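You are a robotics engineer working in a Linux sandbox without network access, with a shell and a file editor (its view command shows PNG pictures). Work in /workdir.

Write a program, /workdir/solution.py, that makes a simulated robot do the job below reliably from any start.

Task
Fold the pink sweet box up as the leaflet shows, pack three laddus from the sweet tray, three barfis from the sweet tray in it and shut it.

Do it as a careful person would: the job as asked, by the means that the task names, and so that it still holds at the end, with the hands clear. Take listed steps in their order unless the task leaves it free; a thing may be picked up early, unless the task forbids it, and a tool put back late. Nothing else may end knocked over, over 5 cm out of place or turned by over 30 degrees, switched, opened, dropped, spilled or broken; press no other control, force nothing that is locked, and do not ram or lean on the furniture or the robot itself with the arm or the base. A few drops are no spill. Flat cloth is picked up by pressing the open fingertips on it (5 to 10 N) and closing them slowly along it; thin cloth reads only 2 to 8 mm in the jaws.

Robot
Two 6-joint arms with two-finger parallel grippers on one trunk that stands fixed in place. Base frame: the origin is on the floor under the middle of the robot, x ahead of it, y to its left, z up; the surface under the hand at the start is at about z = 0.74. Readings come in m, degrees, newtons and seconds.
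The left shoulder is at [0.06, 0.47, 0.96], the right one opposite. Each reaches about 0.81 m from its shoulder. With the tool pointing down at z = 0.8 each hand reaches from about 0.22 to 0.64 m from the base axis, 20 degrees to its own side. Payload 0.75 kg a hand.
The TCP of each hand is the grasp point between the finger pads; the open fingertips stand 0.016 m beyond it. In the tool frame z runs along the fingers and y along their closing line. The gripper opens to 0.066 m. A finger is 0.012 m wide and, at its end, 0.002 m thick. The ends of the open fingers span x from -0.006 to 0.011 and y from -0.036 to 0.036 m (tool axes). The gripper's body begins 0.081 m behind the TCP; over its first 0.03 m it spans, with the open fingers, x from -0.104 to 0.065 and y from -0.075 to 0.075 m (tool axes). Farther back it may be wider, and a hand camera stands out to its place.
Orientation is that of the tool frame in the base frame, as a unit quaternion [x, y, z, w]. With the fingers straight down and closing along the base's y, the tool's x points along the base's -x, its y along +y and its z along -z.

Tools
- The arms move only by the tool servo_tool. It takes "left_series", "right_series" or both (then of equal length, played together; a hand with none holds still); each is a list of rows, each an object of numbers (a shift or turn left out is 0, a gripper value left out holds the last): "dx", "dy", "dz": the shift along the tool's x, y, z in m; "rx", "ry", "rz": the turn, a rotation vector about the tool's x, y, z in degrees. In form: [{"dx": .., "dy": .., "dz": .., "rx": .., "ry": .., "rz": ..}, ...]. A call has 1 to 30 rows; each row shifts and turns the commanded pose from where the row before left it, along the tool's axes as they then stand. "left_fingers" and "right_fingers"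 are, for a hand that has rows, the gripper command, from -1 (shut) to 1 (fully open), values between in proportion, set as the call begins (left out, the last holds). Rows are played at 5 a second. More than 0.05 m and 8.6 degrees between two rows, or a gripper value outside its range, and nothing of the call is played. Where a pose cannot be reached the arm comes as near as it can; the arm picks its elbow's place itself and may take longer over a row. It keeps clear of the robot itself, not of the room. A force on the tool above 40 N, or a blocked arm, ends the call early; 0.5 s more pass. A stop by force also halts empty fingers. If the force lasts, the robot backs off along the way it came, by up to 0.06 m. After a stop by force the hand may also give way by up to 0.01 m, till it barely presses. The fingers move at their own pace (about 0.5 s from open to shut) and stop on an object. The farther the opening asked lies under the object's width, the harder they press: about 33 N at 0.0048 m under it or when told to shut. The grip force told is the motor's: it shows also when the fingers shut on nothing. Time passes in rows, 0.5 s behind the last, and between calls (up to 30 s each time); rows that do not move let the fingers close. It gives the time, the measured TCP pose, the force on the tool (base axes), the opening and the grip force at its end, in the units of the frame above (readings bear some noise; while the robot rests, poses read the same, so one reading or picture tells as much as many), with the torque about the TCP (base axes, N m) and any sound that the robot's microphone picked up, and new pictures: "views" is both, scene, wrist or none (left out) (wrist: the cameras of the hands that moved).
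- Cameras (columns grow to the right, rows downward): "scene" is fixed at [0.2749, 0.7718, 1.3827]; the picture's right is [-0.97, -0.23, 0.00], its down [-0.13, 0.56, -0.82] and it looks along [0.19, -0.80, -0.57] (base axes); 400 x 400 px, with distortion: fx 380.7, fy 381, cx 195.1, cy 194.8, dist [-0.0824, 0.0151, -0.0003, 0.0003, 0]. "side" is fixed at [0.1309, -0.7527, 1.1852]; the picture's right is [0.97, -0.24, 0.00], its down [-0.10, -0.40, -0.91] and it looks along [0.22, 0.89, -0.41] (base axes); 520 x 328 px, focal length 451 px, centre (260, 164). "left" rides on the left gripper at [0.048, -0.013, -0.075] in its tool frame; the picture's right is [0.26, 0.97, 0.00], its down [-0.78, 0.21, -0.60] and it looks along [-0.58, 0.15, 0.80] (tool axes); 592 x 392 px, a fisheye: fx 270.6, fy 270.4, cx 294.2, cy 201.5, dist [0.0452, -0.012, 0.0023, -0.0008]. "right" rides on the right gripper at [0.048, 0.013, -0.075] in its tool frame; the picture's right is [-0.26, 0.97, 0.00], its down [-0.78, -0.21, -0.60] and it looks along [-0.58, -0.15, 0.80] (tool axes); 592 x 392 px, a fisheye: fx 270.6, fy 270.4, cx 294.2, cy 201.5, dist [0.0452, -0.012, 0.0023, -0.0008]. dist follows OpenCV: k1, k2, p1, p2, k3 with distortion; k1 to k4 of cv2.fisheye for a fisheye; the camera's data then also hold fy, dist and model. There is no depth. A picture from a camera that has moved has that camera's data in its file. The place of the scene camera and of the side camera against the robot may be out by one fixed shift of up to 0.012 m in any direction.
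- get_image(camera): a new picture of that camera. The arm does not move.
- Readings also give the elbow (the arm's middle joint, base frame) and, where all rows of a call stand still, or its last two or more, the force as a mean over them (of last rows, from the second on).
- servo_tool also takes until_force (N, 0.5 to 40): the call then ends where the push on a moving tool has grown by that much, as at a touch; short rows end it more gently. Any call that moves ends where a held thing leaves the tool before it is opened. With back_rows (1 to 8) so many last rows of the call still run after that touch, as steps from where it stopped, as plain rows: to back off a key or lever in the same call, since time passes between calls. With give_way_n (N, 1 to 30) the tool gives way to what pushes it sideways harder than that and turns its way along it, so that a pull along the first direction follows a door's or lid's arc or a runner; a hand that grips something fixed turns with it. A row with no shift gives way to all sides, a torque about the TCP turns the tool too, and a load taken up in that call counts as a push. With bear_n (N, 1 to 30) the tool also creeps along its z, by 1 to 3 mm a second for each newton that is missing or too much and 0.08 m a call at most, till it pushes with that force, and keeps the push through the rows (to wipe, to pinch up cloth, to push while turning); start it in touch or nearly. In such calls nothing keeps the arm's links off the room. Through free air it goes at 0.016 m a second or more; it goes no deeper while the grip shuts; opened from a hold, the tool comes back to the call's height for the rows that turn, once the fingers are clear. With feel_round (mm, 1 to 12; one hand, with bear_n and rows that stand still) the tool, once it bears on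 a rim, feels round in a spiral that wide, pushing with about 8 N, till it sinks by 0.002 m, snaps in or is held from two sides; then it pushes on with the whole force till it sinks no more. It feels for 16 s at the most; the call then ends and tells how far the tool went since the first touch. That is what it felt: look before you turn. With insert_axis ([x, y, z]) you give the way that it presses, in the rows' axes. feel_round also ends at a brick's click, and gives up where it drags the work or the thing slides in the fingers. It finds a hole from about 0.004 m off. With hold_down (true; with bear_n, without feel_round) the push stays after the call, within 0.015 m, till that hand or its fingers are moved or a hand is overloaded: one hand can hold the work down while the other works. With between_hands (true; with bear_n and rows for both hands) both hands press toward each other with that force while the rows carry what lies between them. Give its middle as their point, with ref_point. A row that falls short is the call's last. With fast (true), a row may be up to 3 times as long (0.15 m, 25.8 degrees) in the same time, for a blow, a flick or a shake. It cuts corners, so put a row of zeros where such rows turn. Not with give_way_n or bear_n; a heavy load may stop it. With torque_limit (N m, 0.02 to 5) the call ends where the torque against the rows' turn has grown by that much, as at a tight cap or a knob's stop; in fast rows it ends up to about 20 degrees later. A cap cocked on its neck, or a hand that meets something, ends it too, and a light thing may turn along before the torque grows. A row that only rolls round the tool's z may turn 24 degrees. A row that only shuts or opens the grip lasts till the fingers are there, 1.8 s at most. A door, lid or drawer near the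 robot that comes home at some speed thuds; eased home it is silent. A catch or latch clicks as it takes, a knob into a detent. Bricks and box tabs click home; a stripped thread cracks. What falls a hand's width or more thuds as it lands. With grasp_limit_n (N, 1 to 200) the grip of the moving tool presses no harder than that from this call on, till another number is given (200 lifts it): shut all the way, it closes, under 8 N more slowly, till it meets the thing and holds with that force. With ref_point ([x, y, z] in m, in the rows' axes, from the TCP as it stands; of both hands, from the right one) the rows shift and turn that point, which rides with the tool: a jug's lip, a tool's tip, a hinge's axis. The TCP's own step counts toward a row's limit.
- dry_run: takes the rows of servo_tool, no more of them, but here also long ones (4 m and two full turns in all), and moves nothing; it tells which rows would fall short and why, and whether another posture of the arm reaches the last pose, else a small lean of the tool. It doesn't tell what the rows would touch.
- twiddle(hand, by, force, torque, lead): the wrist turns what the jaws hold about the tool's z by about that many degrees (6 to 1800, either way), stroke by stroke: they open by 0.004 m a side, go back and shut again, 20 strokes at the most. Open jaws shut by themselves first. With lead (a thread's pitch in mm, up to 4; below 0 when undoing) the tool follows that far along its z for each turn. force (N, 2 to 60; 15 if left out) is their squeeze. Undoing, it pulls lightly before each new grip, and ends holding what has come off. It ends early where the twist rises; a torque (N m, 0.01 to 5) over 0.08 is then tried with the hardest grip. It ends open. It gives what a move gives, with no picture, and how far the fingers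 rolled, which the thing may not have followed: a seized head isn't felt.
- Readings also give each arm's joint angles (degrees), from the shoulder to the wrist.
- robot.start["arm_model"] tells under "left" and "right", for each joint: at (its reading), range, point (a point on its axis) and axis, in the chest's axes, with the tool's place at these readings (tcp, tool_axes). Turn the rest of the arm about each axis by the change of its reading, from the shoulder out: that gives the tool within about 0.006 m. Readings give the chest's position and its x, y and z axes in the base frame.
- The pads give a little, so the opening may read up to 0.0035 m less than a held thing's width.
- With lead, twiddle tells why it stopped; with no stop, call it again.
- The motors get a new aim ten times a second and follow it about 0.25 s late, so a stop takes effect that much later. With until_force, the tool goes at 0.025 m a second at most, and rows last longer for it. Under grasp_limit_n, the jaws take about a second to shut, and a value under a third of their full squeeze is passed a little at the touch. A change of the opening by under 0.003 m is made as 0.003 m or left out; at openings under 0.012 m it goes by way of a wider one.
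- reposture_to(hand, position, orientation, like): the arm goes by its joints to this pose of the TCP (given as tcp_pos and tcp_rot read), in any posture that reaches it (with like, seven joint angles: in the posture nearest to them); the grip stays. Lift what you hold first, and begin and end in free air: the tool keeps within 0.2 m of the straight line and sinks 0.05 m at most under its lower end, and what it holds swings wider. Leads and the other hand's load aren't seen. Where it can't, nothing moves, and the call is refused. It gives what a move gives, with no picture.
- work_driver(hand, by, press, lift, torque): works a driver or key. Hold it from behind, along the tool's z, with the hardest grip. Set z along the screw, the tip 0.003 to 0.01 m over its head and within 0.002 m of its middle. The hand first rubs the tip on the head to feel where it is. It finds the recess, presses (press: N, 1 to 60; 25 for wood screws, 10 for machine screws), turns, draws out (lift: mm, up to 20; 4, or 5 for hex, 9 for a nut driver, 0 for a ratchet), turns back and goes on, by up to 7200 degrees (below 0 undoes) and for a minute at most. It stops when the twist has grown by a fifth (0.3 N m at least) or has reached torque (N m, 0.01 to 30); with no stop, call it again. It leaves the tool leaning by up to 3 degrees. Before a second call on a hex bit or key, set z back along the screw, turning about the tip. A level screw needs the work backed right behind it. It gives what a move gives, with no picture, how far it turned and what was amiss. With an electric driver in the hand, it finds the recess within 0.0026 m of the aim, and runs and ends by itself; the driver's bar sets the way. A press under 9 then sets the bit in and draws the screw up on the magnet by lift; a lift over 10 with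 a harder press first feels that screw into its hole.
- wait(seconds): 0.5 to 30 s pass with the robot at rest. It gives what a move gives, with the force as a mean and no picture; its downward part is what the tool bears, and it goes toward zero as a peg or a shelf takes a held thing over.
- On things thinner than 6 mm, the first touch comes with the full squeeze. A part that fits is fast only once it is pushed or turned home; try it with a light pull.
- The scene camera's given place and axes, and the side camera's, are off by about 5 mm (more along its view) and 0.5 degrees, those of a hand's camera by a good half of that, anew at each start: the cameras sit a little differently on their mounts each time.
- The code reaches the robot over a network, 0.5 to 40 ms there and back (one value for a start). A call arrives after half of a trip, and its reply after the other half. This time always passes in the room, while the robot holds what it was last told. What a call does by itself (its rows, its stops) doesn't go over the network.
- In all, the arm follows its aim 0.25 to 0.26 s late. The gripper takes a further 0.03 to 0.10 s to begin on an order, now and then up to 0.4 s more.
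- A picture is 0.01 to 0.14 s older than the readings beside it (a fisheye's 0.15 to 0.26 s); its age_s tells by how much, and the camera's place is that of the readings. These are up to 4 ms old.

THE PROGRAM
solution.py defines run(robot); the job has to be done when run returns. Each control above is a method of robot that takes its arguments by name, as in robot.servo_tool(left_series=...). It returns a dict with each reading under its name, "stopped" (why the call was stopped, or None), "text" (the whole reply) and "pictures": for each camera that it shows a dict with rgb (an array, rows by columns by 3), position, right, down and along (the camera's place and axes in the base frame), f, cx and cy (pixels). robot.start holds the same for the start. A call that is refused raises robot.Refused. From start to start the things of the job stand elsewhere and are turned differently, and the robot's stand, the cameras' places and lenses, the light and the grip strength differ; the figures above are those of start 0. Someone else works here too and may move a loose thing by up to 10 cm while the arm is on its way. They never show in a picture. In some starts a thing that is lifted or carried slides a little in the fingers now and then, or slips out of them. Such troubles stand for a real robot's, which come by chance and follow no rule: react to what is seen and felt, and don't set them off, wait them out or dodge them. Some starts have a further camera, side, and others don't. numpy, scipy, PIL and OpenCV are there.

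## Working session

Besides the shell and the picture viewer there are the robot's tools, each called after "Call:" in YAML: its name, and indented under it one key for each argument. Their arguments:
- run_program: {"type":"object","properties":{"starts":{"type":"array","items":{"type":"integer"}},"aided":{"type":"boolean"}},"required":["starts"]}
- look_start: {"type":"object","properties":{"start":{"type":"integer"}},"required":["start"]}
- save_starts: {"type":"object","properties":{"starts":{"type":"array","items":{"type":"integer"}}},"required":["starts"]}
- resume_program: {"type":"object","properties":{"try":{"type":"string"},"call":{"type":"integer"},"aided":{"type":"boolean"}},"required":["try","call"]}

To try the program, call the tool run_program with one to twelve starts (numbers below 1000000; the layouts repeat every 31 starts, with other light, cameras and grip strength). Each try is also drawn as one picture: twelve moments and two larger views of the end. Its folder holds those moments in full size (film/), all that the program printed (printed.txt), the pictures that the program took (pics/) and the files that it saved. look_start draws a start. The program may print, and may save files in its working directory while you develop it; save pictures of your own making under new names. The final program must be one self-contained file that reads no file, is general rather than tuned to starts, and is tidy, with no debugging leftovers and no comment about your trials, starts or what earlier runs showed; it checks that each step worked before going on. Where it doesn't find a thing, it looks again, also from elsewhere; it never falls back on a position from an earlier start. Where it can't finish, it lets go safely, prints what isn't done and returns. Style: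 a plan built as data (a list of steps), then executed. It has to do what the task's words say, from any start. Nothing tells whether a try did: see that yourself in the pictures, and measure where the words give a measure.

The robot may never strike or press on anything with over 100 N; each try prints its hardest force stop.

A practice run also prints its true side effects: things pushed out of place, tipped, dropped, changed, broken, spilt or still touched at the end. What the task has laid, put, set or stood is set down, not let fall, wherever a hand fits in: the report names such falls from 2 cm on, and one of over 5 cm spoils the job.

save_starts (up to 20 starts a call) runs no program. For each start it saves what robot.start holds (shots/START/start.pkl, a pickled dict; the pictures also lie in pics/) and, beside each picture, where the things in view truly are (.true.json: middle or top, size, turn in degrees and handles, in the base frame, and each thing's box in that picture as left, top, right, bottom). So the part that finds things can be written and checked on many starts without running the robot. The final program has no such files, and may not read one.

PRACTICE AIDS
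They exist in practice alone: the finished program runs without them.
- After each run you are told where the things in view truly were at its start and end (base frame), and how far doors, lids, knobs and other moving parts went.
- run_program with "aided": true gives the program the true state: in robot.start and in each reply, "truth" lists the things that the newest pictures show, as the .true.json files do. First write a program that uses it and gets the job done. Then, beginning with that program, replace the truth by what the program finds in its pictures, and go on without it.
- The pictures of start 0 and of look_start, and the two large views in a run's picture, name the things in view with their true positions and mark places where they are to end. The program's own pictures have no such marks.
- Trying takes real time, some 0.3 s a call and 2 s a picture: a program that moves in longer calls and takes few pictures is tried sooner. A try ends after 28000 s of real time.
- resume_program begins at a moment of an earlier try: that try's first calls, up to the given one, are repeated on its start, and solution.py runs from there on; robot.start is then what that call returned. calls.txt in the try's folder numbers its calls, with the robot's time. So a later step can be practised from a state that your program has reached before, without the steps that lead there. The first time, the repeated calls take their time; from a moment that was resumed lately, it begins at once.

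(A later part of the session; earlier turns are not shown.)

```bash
Sighting = namedtuple('Sighting', 'hand joints mount camera weights round')


def aimed(eye, target, heading):
    """The pose of a hand whose camera is at `eye` and sees the target, its fingers toward `heading`."""
    away = -np.array([cos(heading), sin(heading), 0])
    axes = tool_axes(np.subtract(target, eye), away) @ tool_axes(CLEAR_SIGHT, X).T
    return at(axes, np.asarray(eye), CAMERA_PLACE)


def post_pose(job, hand, post=0):
    return job.local(aimed(WATCH_POSTS[post][hand.name == 'right'], WORK_MIDDLE, 0))


def go_home(job, hand):
    hand.swing(post_pose(job, hand), opening=WIDE_OPEN)


def watch(job, post=0):
    job.play({hand: Move(hand.by_joints(post_pose(job, hand, post)), WIDE_OPEN)
              for hand in job.hands.values()}, free=True, look=True)
    return [hand.view() for hand in job.hands.values()]


def level(pose):
    return on_table(*pose[:2, 3], yaw_of(pose))


def adopt(job, fit):
    job.box, job.angles = fit.pose, fit.angles


def inspect(job, ranges=None):
    """Takes both hands clear and finds the box, and the angles of the creases in `ranges`."""
    for post in range(len(WATCH_POSTS)):
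        views = watch(job, post)
        fit = fit_box(views, level(job.box), job.angles, ranges or {})
        if not is_good(fit):
            fits = [fit_box(views, pose, job.angles, ranges or {})
                    for pose in search_box(views, job.angles)]
            fit = max([fit, *fits], key=lambda one: one.matched * one.support)
        if is_good(fit):
            adopt(job, fit)
            if post:
                watch(job)
            return
    raise Trouble('the box is not to be seen')


def hover(job, hand, pose, opening):
    """Takes a hand to a pose near the box and makes sure from there where the box is."""
    hand.swing(pose, opening=opening, look=True)
    fit = fit_edges([hand.view()], BOX, job.box, job.angles, loose_creases(job.angles), (16, 10, 6, 4, 3),
                    (0.005, 1.5))
    if not (is_good(fit) and is_near(fit.pose, job.box, 0.012, 6)):
        raise Trouble('the box is not where it was')
    job.box = fit.pose
    if not is_near(hand.goal(), pose, 0.004, 2):
        hand.through([pose], free=True)


def find_blank(job):
    """Finds the flat blank roughly, with cameras that are not yet calibrated."""
    for post in (None, *range(len(WATCH_POSTS))):
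        views = watch(job, post) if post is not None else [
            View(picture, camera_pose(picture)) for picture in job.reply.get('pictures', {}).values()]
        fits = [fit_camera(view, pose) for view in views for pose in search_box([view], FLAT)]
        fits = [fit for fit in fits if is_good(fit) and fit.matched >= 80]
        if fits:
            job.box = max(fits, key=lambda fit: fit.matched * fit.support).pose
            return
    raise Trouble('the blank is not to be seen')


def sight_blank(job, hand, number):
    """Pictures of the blank from several postures, each with the camera's pose in the box's frame."""
    sightings, middle = [], put(job.box, BLANK_MIDDLE)
    for eye, heading in SURVEY_POSTS[hand.name]:
        poses = [aimed(eye, middle, heading + turn) for turn in (0, 25, -25, 50, -50)]
        for pose in [pose for pose in poses if room(hand.name, [pose]) > 0][:1]:
            hand.swing(job.local(pose), opening=WIDE_OPEN, look=True)
            fit = fit_camera(hand.view(), job.box)
            if is_good(fit) and fit.matched >= 60:
                spread = 4 * np.linalg.inv(fit.information)[3:, 3:] + np.diag(POSE_NOISE ** 2)
                sightings.append(Sighting(hand.name, hand.joints() - hand.offsets, hand.told_mount(),
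                                          inverse(fit.pose) @ fit.cameras[0],
                                          np.linalg.cholesky(np.linalg.inv(spread)).T, number))
    go_home(job, hand)
    return sightings


def solve_arms(sightings, box):
    """Joint offsets and camera mounts that fit all sightings, the box's last pose, and the misfit."""
    rounds = sightings[-1].round + 1

    def state(x):
        arms = {name: (part[:6] * OFFSET_SPREAD, frame(rotation(part[9:] * MOUNT_SPREAD[3:]),
                                                       part[6:9] * MOUNT_SPREAD[:3]))
                for name, part in zip(SIGN, x[:24].reshape(2, 12))}
        return arms, [on_table(*place) for place in x[24:].reshape(rounds, 3) * [MM, MM, 1]]

    def misses(x):
        arms, boxes = state(x)
        return np.concatenate([x[:24]] + [
            one.weights @ gap(boxes[one.round] @ one.camera, tool_pose(
                one.hand, one.joints + arms[one.hand][0]) @ one.mount @ arms[one.hand][1])
            for one in sightings])

    places = np.tile([*box[:2, 3] / MM, yaw_of(box)], (rounds, 1))
    for one in sightings:
        seen = tool_pose(one.hand, one.joints) @ one.mount @ inverse(one.camera)
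        places[one.round] = *seen[:2, 3] / MM, yaw_of(seen)
    rough = least_squares(misses, np.r_[np.zeros(24), places.ravel()])
    fine = least_squares(misses, rough.x, loss='soft_l1', f_scale=2)
    arms, boxes = state(fine.x)
    return arms, boxes[-1], np.sqrt(np.mean(fine.fun[24:] ** 2))


def survey(job):
    """Calibrates both arms on the flat blank, which must have lain still meanwhile."""
    number = job.sightings[-1].round + 1 if job.sightings else 0
    if not job.sightings:
        find_blank(job)
        watch(job)
    new = [sight_blank(job, hand, number) for hand in job.hands.values()]
    if min(map(len, new)) < 3:
        raise Trouble('the blank was not seen often enough')
    sightings = job.sightings + new[0] + new[1]
    arms, box, misfit = solve_arms(sightings, job.box)
    if misfit > 2.5:
        raise Trouble('the pictures of the blank do not agree')
    job.sightings, job.box = sightings, box
    for name, hand in job.hands.items():
        hand.aim = hand.aim - hand.offsets + arms[name][0]
        hand.offsets, hand.mount = arms[name]
E
python - <<'E'
s=open('/workdir/src/d_vision.py').read()
s=s.replace('''def fit_box(views, pose, angles, ranges):''','''def loose_creases(angles):
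    return {name: 2 for name, angle in angles.items() if angle}


def fit_box(views, pose, angles, ranges):''')
s=s.replace("spreads = {name: 12 if name in ranges else 2 for name in angles if angles[name] or name in ranges}","spreads = {**loose_creases(angles), **dict.fromkeys(ranges, 12)}")
open('/workdir/src/d_vision.py','w').write(s)
E
cat > src/g_shifting.py <<'E'
# -------------------------------------------------------------------------- bringing the box about

WORK_RIGHT_EDGE = -0.085
WALL_GRIP_HEIGHT = 22
FRONT_WALL_MIDDLE = -65.6


def kept_clear(job, pose):
    """This pose of the box, shifted so that it keeps off the leaflet and the tray."""
    x, y, _ = BOX.points(pose, job.angles).T
    return shifted(pose, (min(LEAFLET_FOOT - x.max(), 0), max(WORK_RIGHT_EDGE - y.min(), 0), 0))


def blank_spot(place):
    """The spot nearest to this place where a fingertip stands well on the flat blank."""
    spots = grid((-0.125, 0.125), (-0.15, 0.27), (0, 0), step=0.005)[::2]
    spots = spots[np.any([panel.outside(spots) < -0.009 for panel in BOX.panels.values()], axis=0)]
    return spots[length(spots - place).argmin()] + UP * 0.0033


def pressing_pose(job, hand, spot, motions, leans):
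    """A pose that presses on this spot of the blank and can follow its motions; None if none can."""
    halfway = job.box @ motions[len(motions) // 2]
    inward = unit(put(inverse(halfway), SHOULDER[hand.name])[:2] - spot[:2])
    for lean, spin in product(leans, (0, 30, -30)):
        axes = leaning(np.degrees(np.arctan2(inward[1], inward[0])) + spin, *inward * lean)
        pose = at(axes, spot, low_corner(axes))
        if room(hand.name, [job.box @ motion @ pose for motion in (np.eye(4), *motions[::3], motions[-1])]) > 0:
            return pose
    return None


def plan_stroke(job, site):
    """Motions of the flat blank toward its site, and the poses of the hands that press on it."""
    middle, turn = put(site, BLANK_MIDDLE), wrap(yaw_of(site) - yaw_of(job.box))
    for most in (48, 30, 15, 0):
        yaw = yaw_of(job.box) + turn / np.ceil(abs(turn) / most + 1e-9) if most else yaw_of(job.box)
        goal = kept_clear(job, at(rotation(UP * yaw), middle, BLANK_MIDDLE))
        motions = line(np.eye(4), job.local(goal), 0.006, 1.5, BLANK_MIDDLE)
        halfway = job.box @ motions[len(motions) // 2]
        toward = unit((put(inverse(halfway), SHOULDER['right']) - BLANK_MIDDLE) * [1, 1, 0])
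        spots = ({hand: BLANK_MIDDLE + toward * hand.sign * 0.105 for hand in job.hands.values()} if most
                 else {job.left: BLANK_MIDDLE})
        poses = {hand: pressing_pose(job, hand, blank_spot(spot), motions, (12, 22, 3, 32))
                 for hand, spot in spots.items()}
        if all(pose is not None for pose in poses.values()) and (not most or min(
                arms_apart(*(job.box @ motion @ pose for pose in poses.values()))
                for motion in (np.eye(4), motions[-1])) > 0.025):
            return motions, poses
    raise Trouble('the blank is out of reach')


def slide_blank(job, site):
    """Fingertips press on the flat blank and take it along."""
    press = 12
    motions, poses = plan_stroke(job, site)
    for hand, pose in poses.items():
        hand.point = low_corner(pose[:3, :3])
        hover(job, hand, shifted(pose, UP * 0.07), 0)
        hand.through([pose])
        hand.stay(3, push=-UP * press)
    moves = {}
    for hand in poses:
        path = [motion @ hand.goal() for motion in motions]
        ahead = np.diff([put(pose, hand.point) for pose in (hand.goal(), *path)], axis=0)
        moves[hand] = Move(path, None, press * (0.35 * ahead / (length(ahead)[:, None] + 1e-4) - UP))
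    job.play(moves)
    job.box = job.box @ motions[-1]
    job.play({hand: Move([hand.goal()] * 2, None, NO_PUSH) for hand in poses})
    job.play({hand: Move(hand.straight([shifted(hand.goal(), UP * 0.07)], 0.02)) for hand in poses})


def wall_pose(wall, spin, tilt=0):
    if wall == 'front':
        return at(leaning(spin, tilt, 0), mm(0, FRONT_WALL_MIDDLE, WALL_GRIP_HEIGHT), tip())
    return at(leaning(spin, 0, tilt), mm(92 * SIGN[wall.split()[0]], 0, WALL_GRIP_HEIGHT), tip())


def take_wall(job, hand, wall, pose):
    """Pinches a standing wall from above; a side that leans out is drawn upright."""
    hand.point = tip()
    outward = X * np.sign(pose[0, 3]) * 0.035 * cos(job.angles[wall]) * (wall != 'front')
    hover(job, hand, shifted(pose, outward + UP * 0.063), 0.038)
    hand.through([shifted(pose, outward), pose], free=wall == 'front')
    hand.grip(0.001, 0.014)


def reachable_part(arm, poses):
    """How many of these poses the arm can go through, one after the other."""
    return next((index for index in range(len(poses))
                 if room(arm, poses[max(index - 1, 0):index + 1]) < 0), len(poses))


def shift_box(job, site):
    """Takes the box by a wall as far toward its site as one grip allows."""
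    route = [kept_clear(job, pose) for pose in line(job.box, site, 0.008, 2.5)]
    route = [job.box, *line(job.box, route[0], 0.008, 2.5), *route[1:]]
    if job.angles['inner'] > 70:
        grips = product(job.hands.values(), ['front'], (0, 15, -15), (180, 0))
    else:
        walls = [wall for wall in ('right side', 'left side') if job.angles[wall] > 55]
        grips = product(job.hands.values(), walls, (0, 15, -15), (-90, 90))
    options = [(hand, wall, wall_pose(wall, spin, tilt)) for hand, wall, tilt, spin in grips]
    parts = [reachable_part(hand.name, [place @ pose for place in route]) for hand, _, pose in options]
    if max(parts, default=0) < min(len(route), 5):
        raise Trouble('the box is out of reach')
    hand, wall, pose = options[np.argmax(parts)]
    take_wall(job, hand, wall, pose)
    route, held = route[1:max(parts)], hand.goal()
    hand.move([job.local(place) @ held for place in route])
    job.box = route[-1]
    hand.let_go(0.03, 0.06)


def bring(job, site):
    for _ in range(8):
        if is_near(job.box, site, 0.012, 5):
            return
        if max(job.angles.values()) > 55:
            shift_box(job, site)
        else:
            slide_blank(job, site)
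        inspect(job)
    raise Trouble('the box does not get to its place')
E
cat > src/h_folding.py <<'E'
# --------------------------------------------------------------------------------------- folding

def on_blank(panel_frame, x, y, off=0):
    return put(panel_frame, mm(x, y, off))


def pin(job, hand, place, attitude):
    """Holds the box down with the shut fingers on its base."""
    axes = leaning(*attitude)
    hand.point = low_corner(axes)
    hover(job, hand, hand.at(axes, mm(*place, 73)), 0)
    hand.through([hand.at(axes, mm(*place, 3.3))])
    hand.stay(3, push=-UP * 18)


def lift_edge(job, hand, name, axes, edge, outward):
    """A fingertip slides over the table to a flat panel's edge and takes it up by friction."""
    force, top = 11, 41
    hand.through([hand.at(axes, edge + outward * 0.007 + UP * 0.012)], 0.02, free=True)
    places = ([edge + outward * 0.006 + UP * MM * height for height in (6, 3, 0.5, 0, 0)]
              + [edge + outward * MM * distance for distance in (4.5, 3, 1.5, 0, 0, 0)])
    pushes = [-UP * down for down in (0, 0, 0, 3, 7)] + [
        -outward * inward - UP * 6 for inward in np.linspace(0, force + 2, 7)[1:]]
    hand.move([hand.at(axes, place) for place in places], push=pushes)
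    centre, axis = BOX.crease(name, FLAT)
    touch, angles = put(hand.pose(), hand.point), np.r_[0, 2, np.arange(4.5, top, 3)]
    hand.move([hand.at(rotation(axis * 0.6 * angle) @ axes, put(about(centre, axis, angle), touch))
               for angle in angles],
              push=[rotation(axis * angle) @ (UP * 2 * ramp(angle, 0, 10) - outward * force)
                    for angle in angles])
    held = length(hand.miss()) < 0.008
    hand.through([hand.at(axes, put(hand.goal(), hand.point) + outward * 0.012)], push=NO_PUSH)
    return held


def fold_side(job, side, pin_place, pin_attitude):
    """Lifts a side by its edge, then gets a finger behind it and bends it well past upright."""
    hand, helper, name = job.hands[side], job.hands[OTHER[side]], f'{side} side'
    outward, opening, depth, top = X * hand.sign, 0.04, 0.010, 140
    axes, edge = leaning(-90, 9 * hand.sign), mm(136.5 * hand.sign, 0, 0)
    centre, axis = BOX.crease(name, FLAT)

    def behind(angle, radius=0.045):
        return centre + rotation(axis * angle) @ (outward * radius - UP * CARD / 2)

    def under(angle):
        return np.maximum(behind(angle) - UP * depth, [-1, -1, 0])

    pin(job, helper, pin_place, pin_attitude)
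    hand.point = low_corner(axes, np.sign(axes[:, 1] @ outward), opening)
    hover(job, hand, hand.at(axes, edge + outward * 0.007 + UP * 0.06), opening)
    rest = max(job.angles[name], 14)
    if job.angles[name] < 10:
        any(lift_edge(job, hand, name, axes, edge, outward) for _ in range(3))
    hand.through([hand.at(axes, under(rest) + outward * 0.008)], 0.005)
    hand.through([hand.at(axes, under(rest))], 0.004)
    angles = np.arange(rest, 90, 6)
    hand.move([hand.at(axes, under(angle)) for angle in angles],
              push=[rotation(axis * angle) @ (UP * 3 - outward * 4 * cos(angle)) for angle in angles])
    axes = leaning(-90, 25 * hand.sign)
    hand.through([hand.at(axes, behind(angle, 0.035)) for angle in np.linspace(90, top, 9)],
                 push=rotation(axis * top) @ UP * 4)
    job.wait(12)
    hand.through([hand.at(axes, behind(angle, 0.038)) for angle in np.arange(top - 10, 64, -12)],
                 push=NO_PUSH)
    job.angles[name] = 83
    hand.rise(0.05)
    helper.rise(0.08)


def touching(panel, panel_frame, pose, surface, off):
    """This pose, shifted along the panel's normal till the surface is `off` from its outer face."""
    points = put(inverse(panel_frame) @ pose, surface)
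    depth = max(points[panel.outside(points) < 0, 2], default=0)
    return shifted(pose, -panel_frame[:3, 2] * (CARD / 2 + depth + off))


def fold_ear(job, side, end, pin_place, pin_attitude, first_lean, last_lean, most_spin, radius):
    """The flat inside of a finger, turning with the ear, bends it well past square."""
    hand, helper = job.hands[side], job.hands[OTHER[side]]
    name, wall, toward = f'{side} {end} ear', f'{side} side', 1 if end == 'back' else -1
    opening, top, standing = 0.045, 148, job.angles[wall]
    finger = np.sign(leaning(-90)[0, 1] * hand.sign)

    def pose(angle, off=0.0):
        lean = np.add(first_lean, np.subtract(last_lean, first_lean) * ramp(angle, 40, 110))
        axes = leaning(-90 + hand.sign * toward * min(angle, most_spin), *lean)
        wall_angle = np.interp(angle, [0, 50, 90, 150], [standing, min(standing, 84), min(standing, 82), 74])
        ear = job.panel(name, **{wall: wall_angle, name: angle})
        place = on_blank(ear, hand.sign * (99.5 + 8 * ramp(angle, 40, 90)), toward * (65.7 + radius))
        return touching(BOX.panels[name], ear, hand.at(axes, place), finger_surface(finger, opening), off)

    pin(job, helper, pin_place, pin_attitude)
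    hand.point = tip(finger, opening)
    hover(job, hand, shifted(pose(0, 0.012), UP * 0.06), opening)
    hand.through([pose(0, 0.008)])
    for angles in ((0, 15, 30), (45, 60, 75, 90), np.linspace(105, top, 4)):
        hand.through([pose(angle) for angle in angles])
    job.wait(8)
    hand.through([pose(angle, 0.003) for angle in np.arange(top - 15, 69, -15)], 0.012)
    job.angles.update({name: 84, wall: 73})
    hand.rise(0.055)
    helper.rise(0.08)


def square_side(job, side):
    wall = f'{side} side'
    take_wall(job, job.left, wall, wall_pose(wall, -90))
    job.angles[wall] = 84
    job.left.let_go(0.025, 0.06)


def tip_over(job, hand, name, top):
    """Tips the held box over a crease, so that the table bends the panel beyond it."""
    centre, axis = BOX.crease(name, job.angles)
    held, angles = hand.goal(), np.linspace(0, top, 11)
    hand.point = put(inverse(held), centre + axis * (axis @ (held[:3, 3] - centre)))
    path = [about(centre, axis, -angle) @ held for angle in angles]
    hand.move(path, push=[-UP * 6 * ramp(angle, 0, 8) for angle in angles])
    job.wait(8)
    hand.move(path[::-1], push=NO_PUSH)
    hand.point = tip()


def crease_front(job):
    """Creases the front wall far enough for a finger to get under it."""
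    hand, ear = job.right, job.panel('right front ear')
    across = ear[:3, 2]
    down = unit(across * across[2] - UP)
    hand.point = tip()
    pose = hand.at(np.c_[np.cross(across, down), across, down], on_blank(ear, 112, -92))
    hover(job, hand, shifted(pose, -down * 0.06), 0.035)
    hand.through([pose], 0.012)
    hand.grip(0.001, 0.006)
    tip_over(job, hand, 'front', 32)
    job.angles['front'] = 15
    hand.let_go(0.025, 0.06)


def roll_front(job):
    """One finger raises the front wall and rolls the inner wall over the ears; then both pinch it."""
    hand, opening, rest = job.right, 0.054, job.angles['front']
    finger = np.sign(leaning(180)[1, 1])

    def on_inner(front, top, inner, radius):
        return on_blank(job.panel('inner', front=front, top=top, inner=inner), 0, -120.8 - radius, -1.4)

    def pose(front, top, inner, back=0.0):
        total, depth = front + top + inner, 0.015
        axes = leaning(180, 0, np.interp(total, [15, 45, 180], [-4, -12, -15]))
        if total < 104:
            point = tip(finger, opening) + Y * finger * finger_thickness(depth) - UP * depth
            return at(axes, on_inner(front, top, inner, 44) - Y * back, point)
        place = on_inner(front, top, inner, np.interp(total, [104, 150], [29, 31]))
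        return at(axes, place - mm(0, sin(total), cos(total)) * 1.5, tip(finger, opening + 0.003))

    pin(job, job.left, (0, 54), (180, 0, 33))
    hand.point = tip(finger, opening)
    hover(job, hand, shifted(pose(rest, 0, 0, 0.014), UP * 0.04), opening)
    hand.through([pose(rest, 0, 0, 0.012)])
    hand.through([pose(*angles) for angles in np.linspace((rest, 0, 0), (92, 42, 14), 13)], 0.008, push=Y * 3)
    hand.through([pose(*angles) for angles in np.linspace((91, 42, 14), (91, 70, 22), 4)[1:]], 0.008,
                 push=Y * 3 - UP * 5)
    for total in (190, 205, 220, 235, 247):
        top, lean = np.interp(total, [180, 225], [70, 90]), np.interp(total, [200, 262], [-15, 0])
        place = on_inner(90, top, total - 90 - top, np.interp(total, [180, 240], [31, 33]))
        opening = (place[1] + 0.0704) / cos(lean)
        hand.point = tip(finger, opening)
        hand.through([hand.at(leaning(180, 0, lean), place)], 0.006, opening=opening,
                     push=-UP * np.interp(total, [190, 235], [7, 16]))
    hand.point = tip(-finger, opening)
    hand.through([hand.at(leaning(180), mm(0, -70.4, 9))], 0.003, push=-UP * 18)
    hand.point = tip()
    hand.through([hand.at(leaning(180), mm(0, FRONT_WALL_MIDDLE, 9))] * 3, 0.003, opening=0, push=-UP * 2)
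    job.wait(2)
    job.angles.update({'front': 90, 'top': 78, 'inner': 100, 'left side': 88, 'right side': 88,
                       'left front ear': 89, 'right front ear': 89})
    hand.let_go(0.025, 0.06)
    job.left.rise(0.08)


def lock_front(job):
    """Presses on the front wall's top, so that the inner wall's tabs click into their slots."""
    hand, axes = job.right, leaning(90)
    hand.point = tip()
    hover(job, hand, hand.at(axes, mm(0, FRONT_WALL_MIDDLE, 95)), 0.05)
    hand.through([hand.at(axes, mm(0, FRONT_WALL_MIDDLE, 54))], free=True)
    hand.move([hand.at(axes, mm(0, FRONT_WALL_MIDDLE, 46.5))] * 8, push=-UP * 24)
    job.wait(2)
    job.angles.update(top=90, inner=90)
    hand.rise(0.05)


def crease_back(job):
    take_wall(job, job.left, 'front', wall_pose('front', 180))
    tip_over(job, job.left, 'back', 94)
    job.angles['back'] = 43
    job.left.let_go(0.035, 0.06)


def in_plane(panel_frame, direction, flip):
    """Axes of a hand that pinches this panel, its fingers along that direction of the blank."""
    along, across = panel_frame[:3, :3] @ [cos(direction), sin(direction), 0], panel_frame[:3, 2] * flip
    return np.c_[np.cross(across, along), across, along]


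def clasp(job, hand, name, place, direction, flip, opening, back, look=False):
    """Pinches a raised panel from its edge."""
    panel = job.panel(name)
    hand.point = tip()
    pose = hand.at(in_plane(panel, direction, flip), on_blank(panel, *place))
    if look:
        hover(job, hand, pose @ frame(origin=-UP * back), opening)
    else:
        hand.swing(pose @ frame(origin=-UP * back), opening=opening)
    hand.through([pose], 0.012, free=True)
    hand.grip(0.001, 0.008)


def lid_hold(job, hand):
    return inverse(job.panel('lid')) @ hand.pose()


def follow_lid(job, hand, hold):
    """Takes the lid's place from the hand that holds it."""
    hand.check_hold(0.001)
    job.box = job.box @ hand.pose() @ inverse(hold) @ inverse(job.panel('lid'))


def raise_lid(job):
    """Creases the lid, which then stands about upright; the left hand keeps hold of it."""
    hand = job.left
    clasp(job, hand, 'lid', (-68, 196), -33, 1, 0.05, 0.06, look=True)
    hold, start, top = lid_hold(job, hand), (job.angles['back'], job.angles['lid']), (78, 64)

    def path(first, last, count):
        return [job.panel('lid', back=back, lid=lid) @ hold for back, lid in np.linspace(first, last, count)]

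    hand.through(path(start, top, 14), push=-UP * 3)
    job.wait(8)
    hand.through(path(top, (50, 34), 8), push=NO_PUSH)
    job.angles.update(back=42, lid=42)
    follow_lid(job, hand, hold)
    return hold


def bend_flap(job, hand, name, place, direction, flip):
    """Pinches a flap of the held lid and turns it square; it springs back about half way."""
    top, start = 95, job.angles[name]
    clasp(job, hand, name, place, direction, flip, 0.035, 0.05)
    (centre, axis), held = BOX.crease(name, job.angles), hand.goal()
    hand.move([about(centre, axis, angle - start) @ held for angle in np.linspace(start, top, 21)[1:]])
    job.wait(5)
    job.angles[name] = 55
    hand.move([about(centre, axis, angle - start) @ held for angle in np.linspace(top, 55, 7)[1:]])
    hand.let_go(0.025, 0.05)


def flatten_wing(job, hand):
    """With one finger behind the lid, the other folds the bent wing flat on it; the hand keeps hold."""
    name, lid, radius, opening = f'{hand.name} wing', job.panel('lid'), 0.027, 0.05
    finger, inside, outward = hand.sign, lid[:3, 2], lid[:3, 0] * hand.sign
    axes = in_plane(lid, 90 + 105 * hand.sign, finger)
    crease = on_blank(lid, 86.8 * hand.sign, 180)

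    def pose(angle, opening, off=0.0):
        along = outward * cos(angle) + inside * sin(angle)
        behind = outward * sin(angle) - inside * cos(angle)
        place = crease + along * radius + behind * (CARD / 2 + off) + outward * 0.0013
        return at(axes, place, tip(finger, opening))

    start = job.angles[name] - 15
    hand.point = tip(finger, opening)
    hand.swing(pose(start, opening, 0.004) @ frame(origin=-UP * 0.04), opening=opening)
    hand.through([pose(start, opening, 0.006)], 0.012, free=True)
    hand.through([pose(angle, opening) for angle in np.linspace(start, 100, 6)], push=-outward * 5)
    for angle in (120, 140):
        opening = radius * sin(angle) + 0.006
        hand.point = tip(finger, opening)
        hand.through([pose(angle, opening)], 0.004, opening=opening, push=-outward * 5 * sin(angle))
    hand.point = tip()
    hand.through([hand.at(axes, crease - outward * 0.019 + inside * CARD / 2)] * 4, 0.004,
                 opening=0, push=NO_PUSH)
    job.angles[name] = 172
    job.play({each: Move([each.pose()] * 2, None, NO_PUSH) for each in job.hands.values()})


def fold_flaps(job):
    """The hands take turns at holding the lid, while the other one folds its flaps."""
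    left, right = job.left, job.right
    hold = raise_lid(job)
    for name, place, direction, flip in (('tuck', (48, 258), 202, -1), ('right wing', (104, 192), 236, 1)):
        if job.angles[name] < 35:
            bend_flap(job, right, name, place, direction, flip)
            follow_lid(job, left, hold)
    flatten_wing(job, right)
    follow_lid(job, left, hold)
    hold = lid_hold(job, right)
    left.let_go(0.04, 0.06)
    follow_lid(job, right, hold)
    bend_flap(job, left, 'left wing', (-104, 192), -60, -1)
    follow_lid(job, right, hold)
    flatten_wing(job, left)
    right.let_go(0.06, 0.07)
    job.wait(4)
    left.let_go(0.06, 0.07)
    job.angles.update({'left wing': 100, 'right wing': 100})


def stop_front(job, hand):
    """Sets both fingertips against the front wall."""
    axes = leaning(90, 0, -30)
    hand.point = tip() + X * 0.005
    hover(job, hand, hand.at(axes, mm(0, -90, 70)), 0.06)
    hand.through([hand.at(axes, mm(0, -80, 22)), hand.at(axes, mm(0, -71, 22))], free=True)


def shut_lid(job):
    """The left hand lays the lid down, one finger behind the back wall; the right one guides the tuck in."""
    left, right, opening = job.left, job.right, 0.064
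    finger = -np.sign(leaning(180)[1, 1])

    def on_lid(back, lid, off=0.0):
        place = on_blank(job.panel('lid', back=back, lid=lid), 0, 169, -2.4 - off)
        lean = np.degrees(np.arccos(np.clip((0.0704 - place[1]) / opening, -1, 1)))
        return left.at(leaning(180, 0, min(lean, 50)), place)

    def on_tuck(lid, tuck, off=0.0):
        flap = job.panel('tuck', back=88, lid=lid, tuck=tuck)
        return right.at(leaning(90, 0, -33), on_blank(flap, 0, 264, -1.4 - off))

    stop_front(job, right)
    left.point = tip(finger, opening)
    start, tuck, tucked = (job.angles['back'], job.angles['lid']), job.angles['tuck'], 110
    hover(job, left, shifted(on_lid(*start, 30), UP * 0.04), opening)
    left.through([on_lid(*start, 8)], free=True)
    for states in (np.linspace(start, (70, 46), 5), np.linspace((75, 46), (88, 62), 6)):
        inward = job.panel('lid', back=states[-1][0], lid=states[-1][1])[:3, 2]
        left.through([on_lid(*state) for state in states], push=inward * 4)
    job.angles.update(back=88, lid=62)
    right.through([shifted(right.goal(), -Y * 0.03), shifted(on_tuck(62, tuck - 10, 10), -Y * 0.03),
                   on_tuck(62, tuck - 10, 6)], 0.012, opening=0.05, free=True)
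    job.play({right: Move(right.straight([on_tuck(62, angle) for angle in np.linspace(tuck, tucked, 7)]),
                          None, Y * 4),
              left: Move([left.goal()] * 6, None, -Y * 4 - UP)})
    for angles in ((66, 70, 74), (77.5, 81)):
        job.play({right: Move([on_tuck(angle, tucked) for angle in angles]),
                  left: Move([on_lid(88, angle) for angle in angles], None, -Y * 4 - UP * 3)})
    job.play({right: Move(right.straight([shifted(right.goal(), mm(0, -25, 10))]), None, NO_PUSH),
              left: Move([left.goal()] * 3, None, -UP * 5)})
    left.move([on_lid(90, angle) for angle in (83, 86, 88, 90, 90)], push=-UP * 14)
    job.wait(5)
    job.angles.update({'back': 88, 'lid': 93, 'tuck': 87, 'left back ear': 88, 'right back ear': 88})
    left.rise(0.06)
    right.rise(0.04)
E
cat > src/i_packing.py <<'E'
# ----------------------------------------------------------------------- the tray and the sweets

TRAY_LEFT_LIMIT = -0.10
TRAY_POSTS = ((0.33, -0.15, 1.05), (0.28, -0.02, 1.08), (0.42, -0.24, 1.05))
RIM_SPOTS = [(x, y) for x in (-82, 82) for y in (-37, 37)] + [(0, -122), (0, 122)]
SLOTS = {'laddu': [mm(x, 30) for x in (-49, 49, 0)], 'barfi': [mm(x, -14) for x in (-49, 49, 0)]}
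SWEET_LEAN, SWEET_GRIP, TRAVEL_HEIGHT = 18, 3, 0.057


def tray_views(job):
    for eye in TRAY_POSTS:
        target = np.array([0.42, -0.14, TABLE]) if job.tray is None else job.tray[:3, 3]
        job.right.swing(job.local(aimed(eye, target, 0)), opening=WIDE_OPEN, look=True)
        yield job.right.view()


def find_tray(job):
    for view in tray_views(job):
        pose = fit_tray(view, job.tray)
        if pose is not None:
            job.tray = pose
            return
    raise Trouble('the tray is not to be seen')


def turned_like(pose, other):
    """The tray's pose, told with the one of its two ends ahead that is nearer to the other pose's."""
    return on_table(*pose[:2, 3], yaw_of(other) + wrap(yaw_of(pose) - yaw_of(other), 180))


def tray_route(job, goal):
    return [job.tray, *line(job.tray, turned_like(goal, job.tray), 0.008, 2.5)]


def shift_tray(job, goal):
    """Pinches the tray's rim and slides it to the goal."""
    hand, route = job.right, tray_route(job, goal)
    grips = [at(leaning(flip + (90 if x else 0)), mm(x, y, 7.5), tip())
             for (x, y), flip in product(RIM_SPOTS, (0, 180))]
    grip = max(grips, key=lambda pose: room(hand.name, [place @ pose for place in (*route[::3], route[-1])]))
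    hand.point = tip()
    hand.swing(job.local(shifted(job.tray @ grip, UP * 0.07)), opening=0.034, look=True)
    fit = fit_edges([hand.view()], TRAY, job.tray, {}, {}, (16, 10, 6, 4))
    if not (is_good(fit) and is_near(fit.pose, job.tray, 0.012, 6)):
        raise Trouble('the tray is not where it was')
    job.tray = fit.pose
    hand.through([job.local(job.tray @ grip)], free=True)
    hand.grip(0.001, 0.008, 4, grasp_limit_n=200)
    route = tray_route(job, goal)
    hand.move([job.local(place @ grip) for place in route[1:]])
    job.tray = route[-1]
    hand.let_go(0.025, 0.07)


def tray_is_aside(job):
    find_tray(job)
    go_home(job, job.right)
    return TRAY.points(job.tray, {})[:, 1].max() < TRAY_LEFT_LIMIT + 0.008


def put_tray_aside(job):
    find_tray(job)
    if job.tray_home is None:
        job.tray_home = job.tray
    if TRAY.points(job.tray, {})[:, 1].max() > TRAY_LEFT_LIMIT:
        x, y = job.tray[:2, 3]
        shift_tray(job, on_table(np.clip(x, 0.39, 0.44), min(y, TRAY_LEFT_LIMIT - 0.088), 90))


def tray_is_home(job):
    find_tray(job)
    go_home(job, job.right)
    return is_near(job.tray, turned_like(job.tray_home, job.tray), 0.02, 10)


def put_tray_back(job):
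    """Pushes the box off the tray's place, if it stands on it, and slides the tray there."""
    if tray_is_home(job):
        return
    inspect(job)
    x, y, _ = np.concatenate([TRAY.points(job.local(pose), {}) for pose in tray_route(job, job.tray_home)]).T
    overlap = y[np.abs(x) < 0.11].max(initial=-1) + 0.085
    if overlap > 0 and job.angles['inner'] > 70:
        stop_front(job, job.right)
        job.right.through([shifted(job.right.goal(), Y * overlap)], 0.006)
        job.box = job.box @ frame(origin=Y * overlap)
        job.right.through([shifted(job.right.goal(), mm(0, -20, 60))])
        inspect(job)
    shift_tray(job, job.tray_home)


def is_in_box(job, sweet):
    return (np.abs(job.local(sweet.pose)[:2, 3]) < INSIDE + 0.008).all()


def count_packed(job, kind):
    """Looks into the box and counts the sweets of this kind."""
    hand = job.right
    hand.point = tip()
    hover(job, hand, hand.at(leaning(90, 0, -SWEET_LEAN), mm(0, -25, 135)), WIDE_OPEN)
    view = hand.view()
    sweets = [sweet for each in KINDS for sweet in find_sweets(view, each) if is_in_box(job, sweet)]
    job.packed = [(sweet.kind, job.local(sweet.pose)[:2, 3]) for sweet in sweets]
    return sum(sweet.kind == kind for sweet in sweets)


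def free_slot(job, kind):
    taken = np.array([place for _, place in job.packed] + [(1, 1)])
    spare = list(grid((-0.05, 0.05), (-0.02, 0.034), step=0.006))
    return max(SLOTS[kind] + SLOTS['barfi'] + SLOTS['laddu'] + spare,
               key=lambda slot: min(length(taken - slot).min(), 0.039))


def grasp_on(sweet, spin):
    """The hand's pose on a sweet, in the sweet's frame; the hand leans back from its own x."""
    kind, axes = KINDS[sweet.kind], rotation(UP * (spin - 90)) @ leaning(90, 0, -SWEET_LEAN)
    return at(axes, UP * kind.height / 2 + axes[:, 2] * (kind.height / 2 - kind.grip) / cos(SWEET_LEAN), tip())


def choose_spin(job, sweet, others):
    """The way to take a sweet that the arm reaches, with room for the fingers and little turning."""
    obstacles = np.concatenate([BOX.points(job.box, job.angles)]
                               + [put(other.pose, KINDS[other.kind].hull) for other in others])

    def merit(spin):
        pose = sweet.pose @ grasp_on(sweet, spin)
        fingers = put(pose, np.r_[finger_surface(-1, 0.056), finger_surface(1, 0.056), HAND_BODY])
        clearance = cKDTree(obstacles).query(fingers)[0].min() / MM - 8
        turn = wrap(yaw_of(sweet.pose) + spin - yaw_of(job.box) - 90)
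        return min(room('right', [pose]), clearance, 3) - abs(turn) / 90

    return max(range(0, 360, 90 if sweet.kind == 'barfi' else 15), key=merit)


def take_sweet(job, kind):
    """Takes a sweet that is not yet packed; returns the hand's pose on it, its x along the sweet's Y."""
    hand = job.right
    for view in tray_views(job):
        sweets = [sweet for each in KINDS for sweet in find_sweets(view, each) if not is_in_box(job, sweet)]
        wanted = [sweet for sweet in sweets if sweet.kind == kind]
        if wanted:
            break
    else:
        raise Trouble(f'no {kind} is to be seen')
    sweet = min(wanted, key=lambda one: length(gap(one.pose, job.box)[:2]))
    grasp = grasp_on(sweet, choose_spin(job, sweet, [other for other in sweets if other is not sweet]))
    hand.point = tip()
    hand.swing(job.local(shifted(sweet.pose @ grasp, UP * 0.06)), opening=0.056, look=True)
    seen, share = fit_sweet(hand.view(), kind, sweet.pose[:3, 3])
    step = gap(sweet.pose, seen.pose)
    if share < 0.5 or length(step[:2]) > 0.015:
        raise Trouble(f'the {kind} is not where it was')
    turn = wrap(step[5], 90) if kind == 'barfi' else 0
    pose = job.local(shifted(sweet.pose @ frame(rotation(UP * turn)), step[:3]) @ grasp)
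    hand.through([shifted(pose, UP * 0.04), pose], 0.012, free=True)
    hand.grip(0.016, 0.05, 6, grasp_limit_n=SWEET_GRIP)
    return grasp_on(sweet, 90)


def pack(job, kind):
    hand = job.right
    grasp = take_sweet(job, kind)
    width = hand.reading('opening')
    place = shifted(grasp, np.r_[free_slot(job, kind), CARD])
    hand.through([shifted(hand.goal(), UP * (TRAVEL_HEIGHT - TRAY_FLOOR)),
                  shifted(place, UP * (TRAVEL_HEIGHT - CARD))], 0.018, free=True, holding=True, look=True)
    hand.check_hold(0.7 * width)
    sight_box(job, hand)
    hand.through([shifted(place, UP * (TRAVEL_HEIGHT - CARD)), place], holding=True)
    hand.stay(3, opening=width + 0.009)
    hand.rise(0.07)
E
python - <<'E'
s=open('/workdir/src/f_looking.py').read()
a=s.index('def hover'); b=s.index('def find_blank')
s=s[:a]+'''def sight_box(job, hand):
    """Makes sure where the box is, from the picture that this hand has just taken near it."""
    fit = fit_edges([hand.view()], BOX, job.box, job.angles, loose_creases(job.angles), (16, 10, 6, 4, 3),
                    (0.005, 1.5))
    if not (is_good(fit) and is_near(fit.pose, job.box, 0.012, 6)):
        raise Trouble('the box is not where it was')
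    job.box = fit.pose


def hover(job, hand, pose, opening):
    """Takes a hand to a pose near the box, as the box is seen from there."""
    hand.swing(pose, opening=opening, look=True)
    sight_box(job, hand)
    if not is_near(hand.goal(), pose, 0.004, 2):
        hand.through([pose], free=True, look=True)


'''+s[b:]
open('/workdir/src/f_looking.py','w').write(s)
E
cat > src/j_plan.py <<'E'
# -------------------------------------------------------------------------------------- the plan

# Where the box has to lie for each stage, so that both arms reach it.
SIDES_SITE = on_table(0.343, 0.10, -90)
FRONT_SITE = on_table(0.336, 0.123, -20)
LID_SITE = on_table(0.31, 0.08, -90)
PACKING_SITE = on_table(0.33, 0.05, 5)
TRIES = 4

Step = namedtuple('Step', 'name site action arguments check')


def folded(wanted, doubtful=None):
    """A check that the creases in `wanted`, each with (least, most), are folded so far."""
    def check(job):
        inspect(job, {**{name: (0, 110) for name in wanted}, **(doubtful or {})})
        return all(least <= job.angles[name] <= most for name, (least, most) in wanted.items())
    return check


def surveyed(rounds):
    def check(job):
        if job.sightings:
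            inspect(job)
        return len({sighting.round for sighting in job.sightings}) >= rounds
    return check


def holds(kind, count):
    return lambda job: count_packed(job, kind) >= count


def side_step(side, *arguments):
    return Step(f'fold up the {side} side', SIDES_SITE, fold_side, (side, *arguments),
                folded({f'{side} side': (62, 100)}))


def ear_step(side, end, *arguments):
    return Step(f'fold in the {side} {end} ear', SIDES_SITE, fold_ear, (side, end, *arguments),
                folded({f'{side} {end} ear': (68, 110)}, {f'{side} side': (50, 100)}))


ROLLED = folded({'front': (80, 100), 'inner': (80, 115)})
PLAN = [
    Step('find the blank', None, survey, (), surveyed(1)),
    Step('put the tray aside', None, put_tray_aside, (), tray_is_aside),
    Step('lay the blank ready', SIDES_SITE, survey, (), surveyed(2)),
    side_step('left', (45, 0), (-90, 28, 0)),
    side_step('right', (-52, 0), (-90, -26, 0)),
    ear_step('right', 'front', (-39, 49), (-83, -22, 2), (15, 15), (15, 1), 84, 38),
    ear_step('right', 'back', (-38, -33), (-40, -22, 2), (23, -4), (28, 2), 72, 34),
    ear_step('left', 'front', (40, 25), (-150, 21, 8), (-14, 14), (-14, 4), 83, 38),
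    ear_step('left', 'back', (40, -21), (-140, 16, -9), (-15, -1), (-23, 10), 66, 34),
    *(Step(f'square the {side} side', SIDES_SITE, square_side, (side,), folded({f'{side} side': (77, 100)}))
      for side in SIGN),
    Step('crease the front wall', FRONT_SITE, crease_front, (), folded({'front': (9, 60)})),
    Step('fold up the front wall and roll it in', FRONT_SITE, roll_front, (), ROLLED),
    Step('lock the front wall', FRONT_SITE, lock_front, (), ROLLED),
    Step('fold up the back wall', FRONT_SITE, crease_back, (), folded({'back': (28, 70)})),
    Step("fold the lid's flaps", LID_SITE, fold_flaps, (),
         folded({'left wing': (80, 120), 'right wing': (80, 120), 'tuck': (30, 90)},
                {'back': (25, 70), 'lid': (20, 70)})),
    *(Step(f'pack {kind} number {count}', PACKING_SITE, pack, (kind,), holds(kind, count))
      for kind in KINDS for count in (1, 2, 3)),
    Step('shut the box', PACKING_SITE, shut_lid, (), folded({'back': (78, 100), 'lid': (82, 105)})),
    Step('put the tray back', None, put_tray_back, (), tray_is_home),
]


def stand_back(job):
    """Lets go of everything and draws both hands up out of the work."""
    for hand in job.hands.values():
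        for _ in range(2):
            try:
                hand.move([hand.pose()] * 2, push=[NO_PUSH] * 2)
                if hand.pose()[2, 3] < 0.2:
                    opening = min(max(hand.reading('opening') + 0.01, 0.025), WIDE_OPEN)
                    hand.let_go(opening, 0.06)
                break
            except (Trouble, job.robot.Refused):
                hand.take_over(0.15)


def carry_out(job, step):
    """Tries a step till its check holds; returns what stood in the way, or None."""
    trouble = None
    for _ in range(TRIES):
        try:
            try:
                if step.site is not None:
                    bring(job, step.site)
                step.action(job, *step.arguments)
                trouble = 'it does not look right afterwards'
            except (Trouble, job.robot.Refused) as error:
                trouble = error
                stand_back(job)
                if job.sightings:
                    inspect(job)
            if step.check(job):
                return None
        except (Trouble, job.robot.Refused) as error:
            trouble = error
            stand_back(job)
    return trouble


def run(robot):
    job = Job(robot)
    for index, step in enumerate(PLAN):
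        trouble = carry_out(job, step)
        if trouble is not None:
            print(f'Could not {step.name}: {trouble}.')
            print('Not done:', '; '.join(later.name for later in PLAN[index:]))
            return
    print('The box is folded, packed and shut.')
E
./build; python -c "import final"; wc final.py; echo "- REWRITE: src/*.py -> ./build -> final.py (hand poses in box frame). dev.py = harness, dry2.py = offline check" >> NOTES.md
```

```text
 1799  9461 80072 final.py
```

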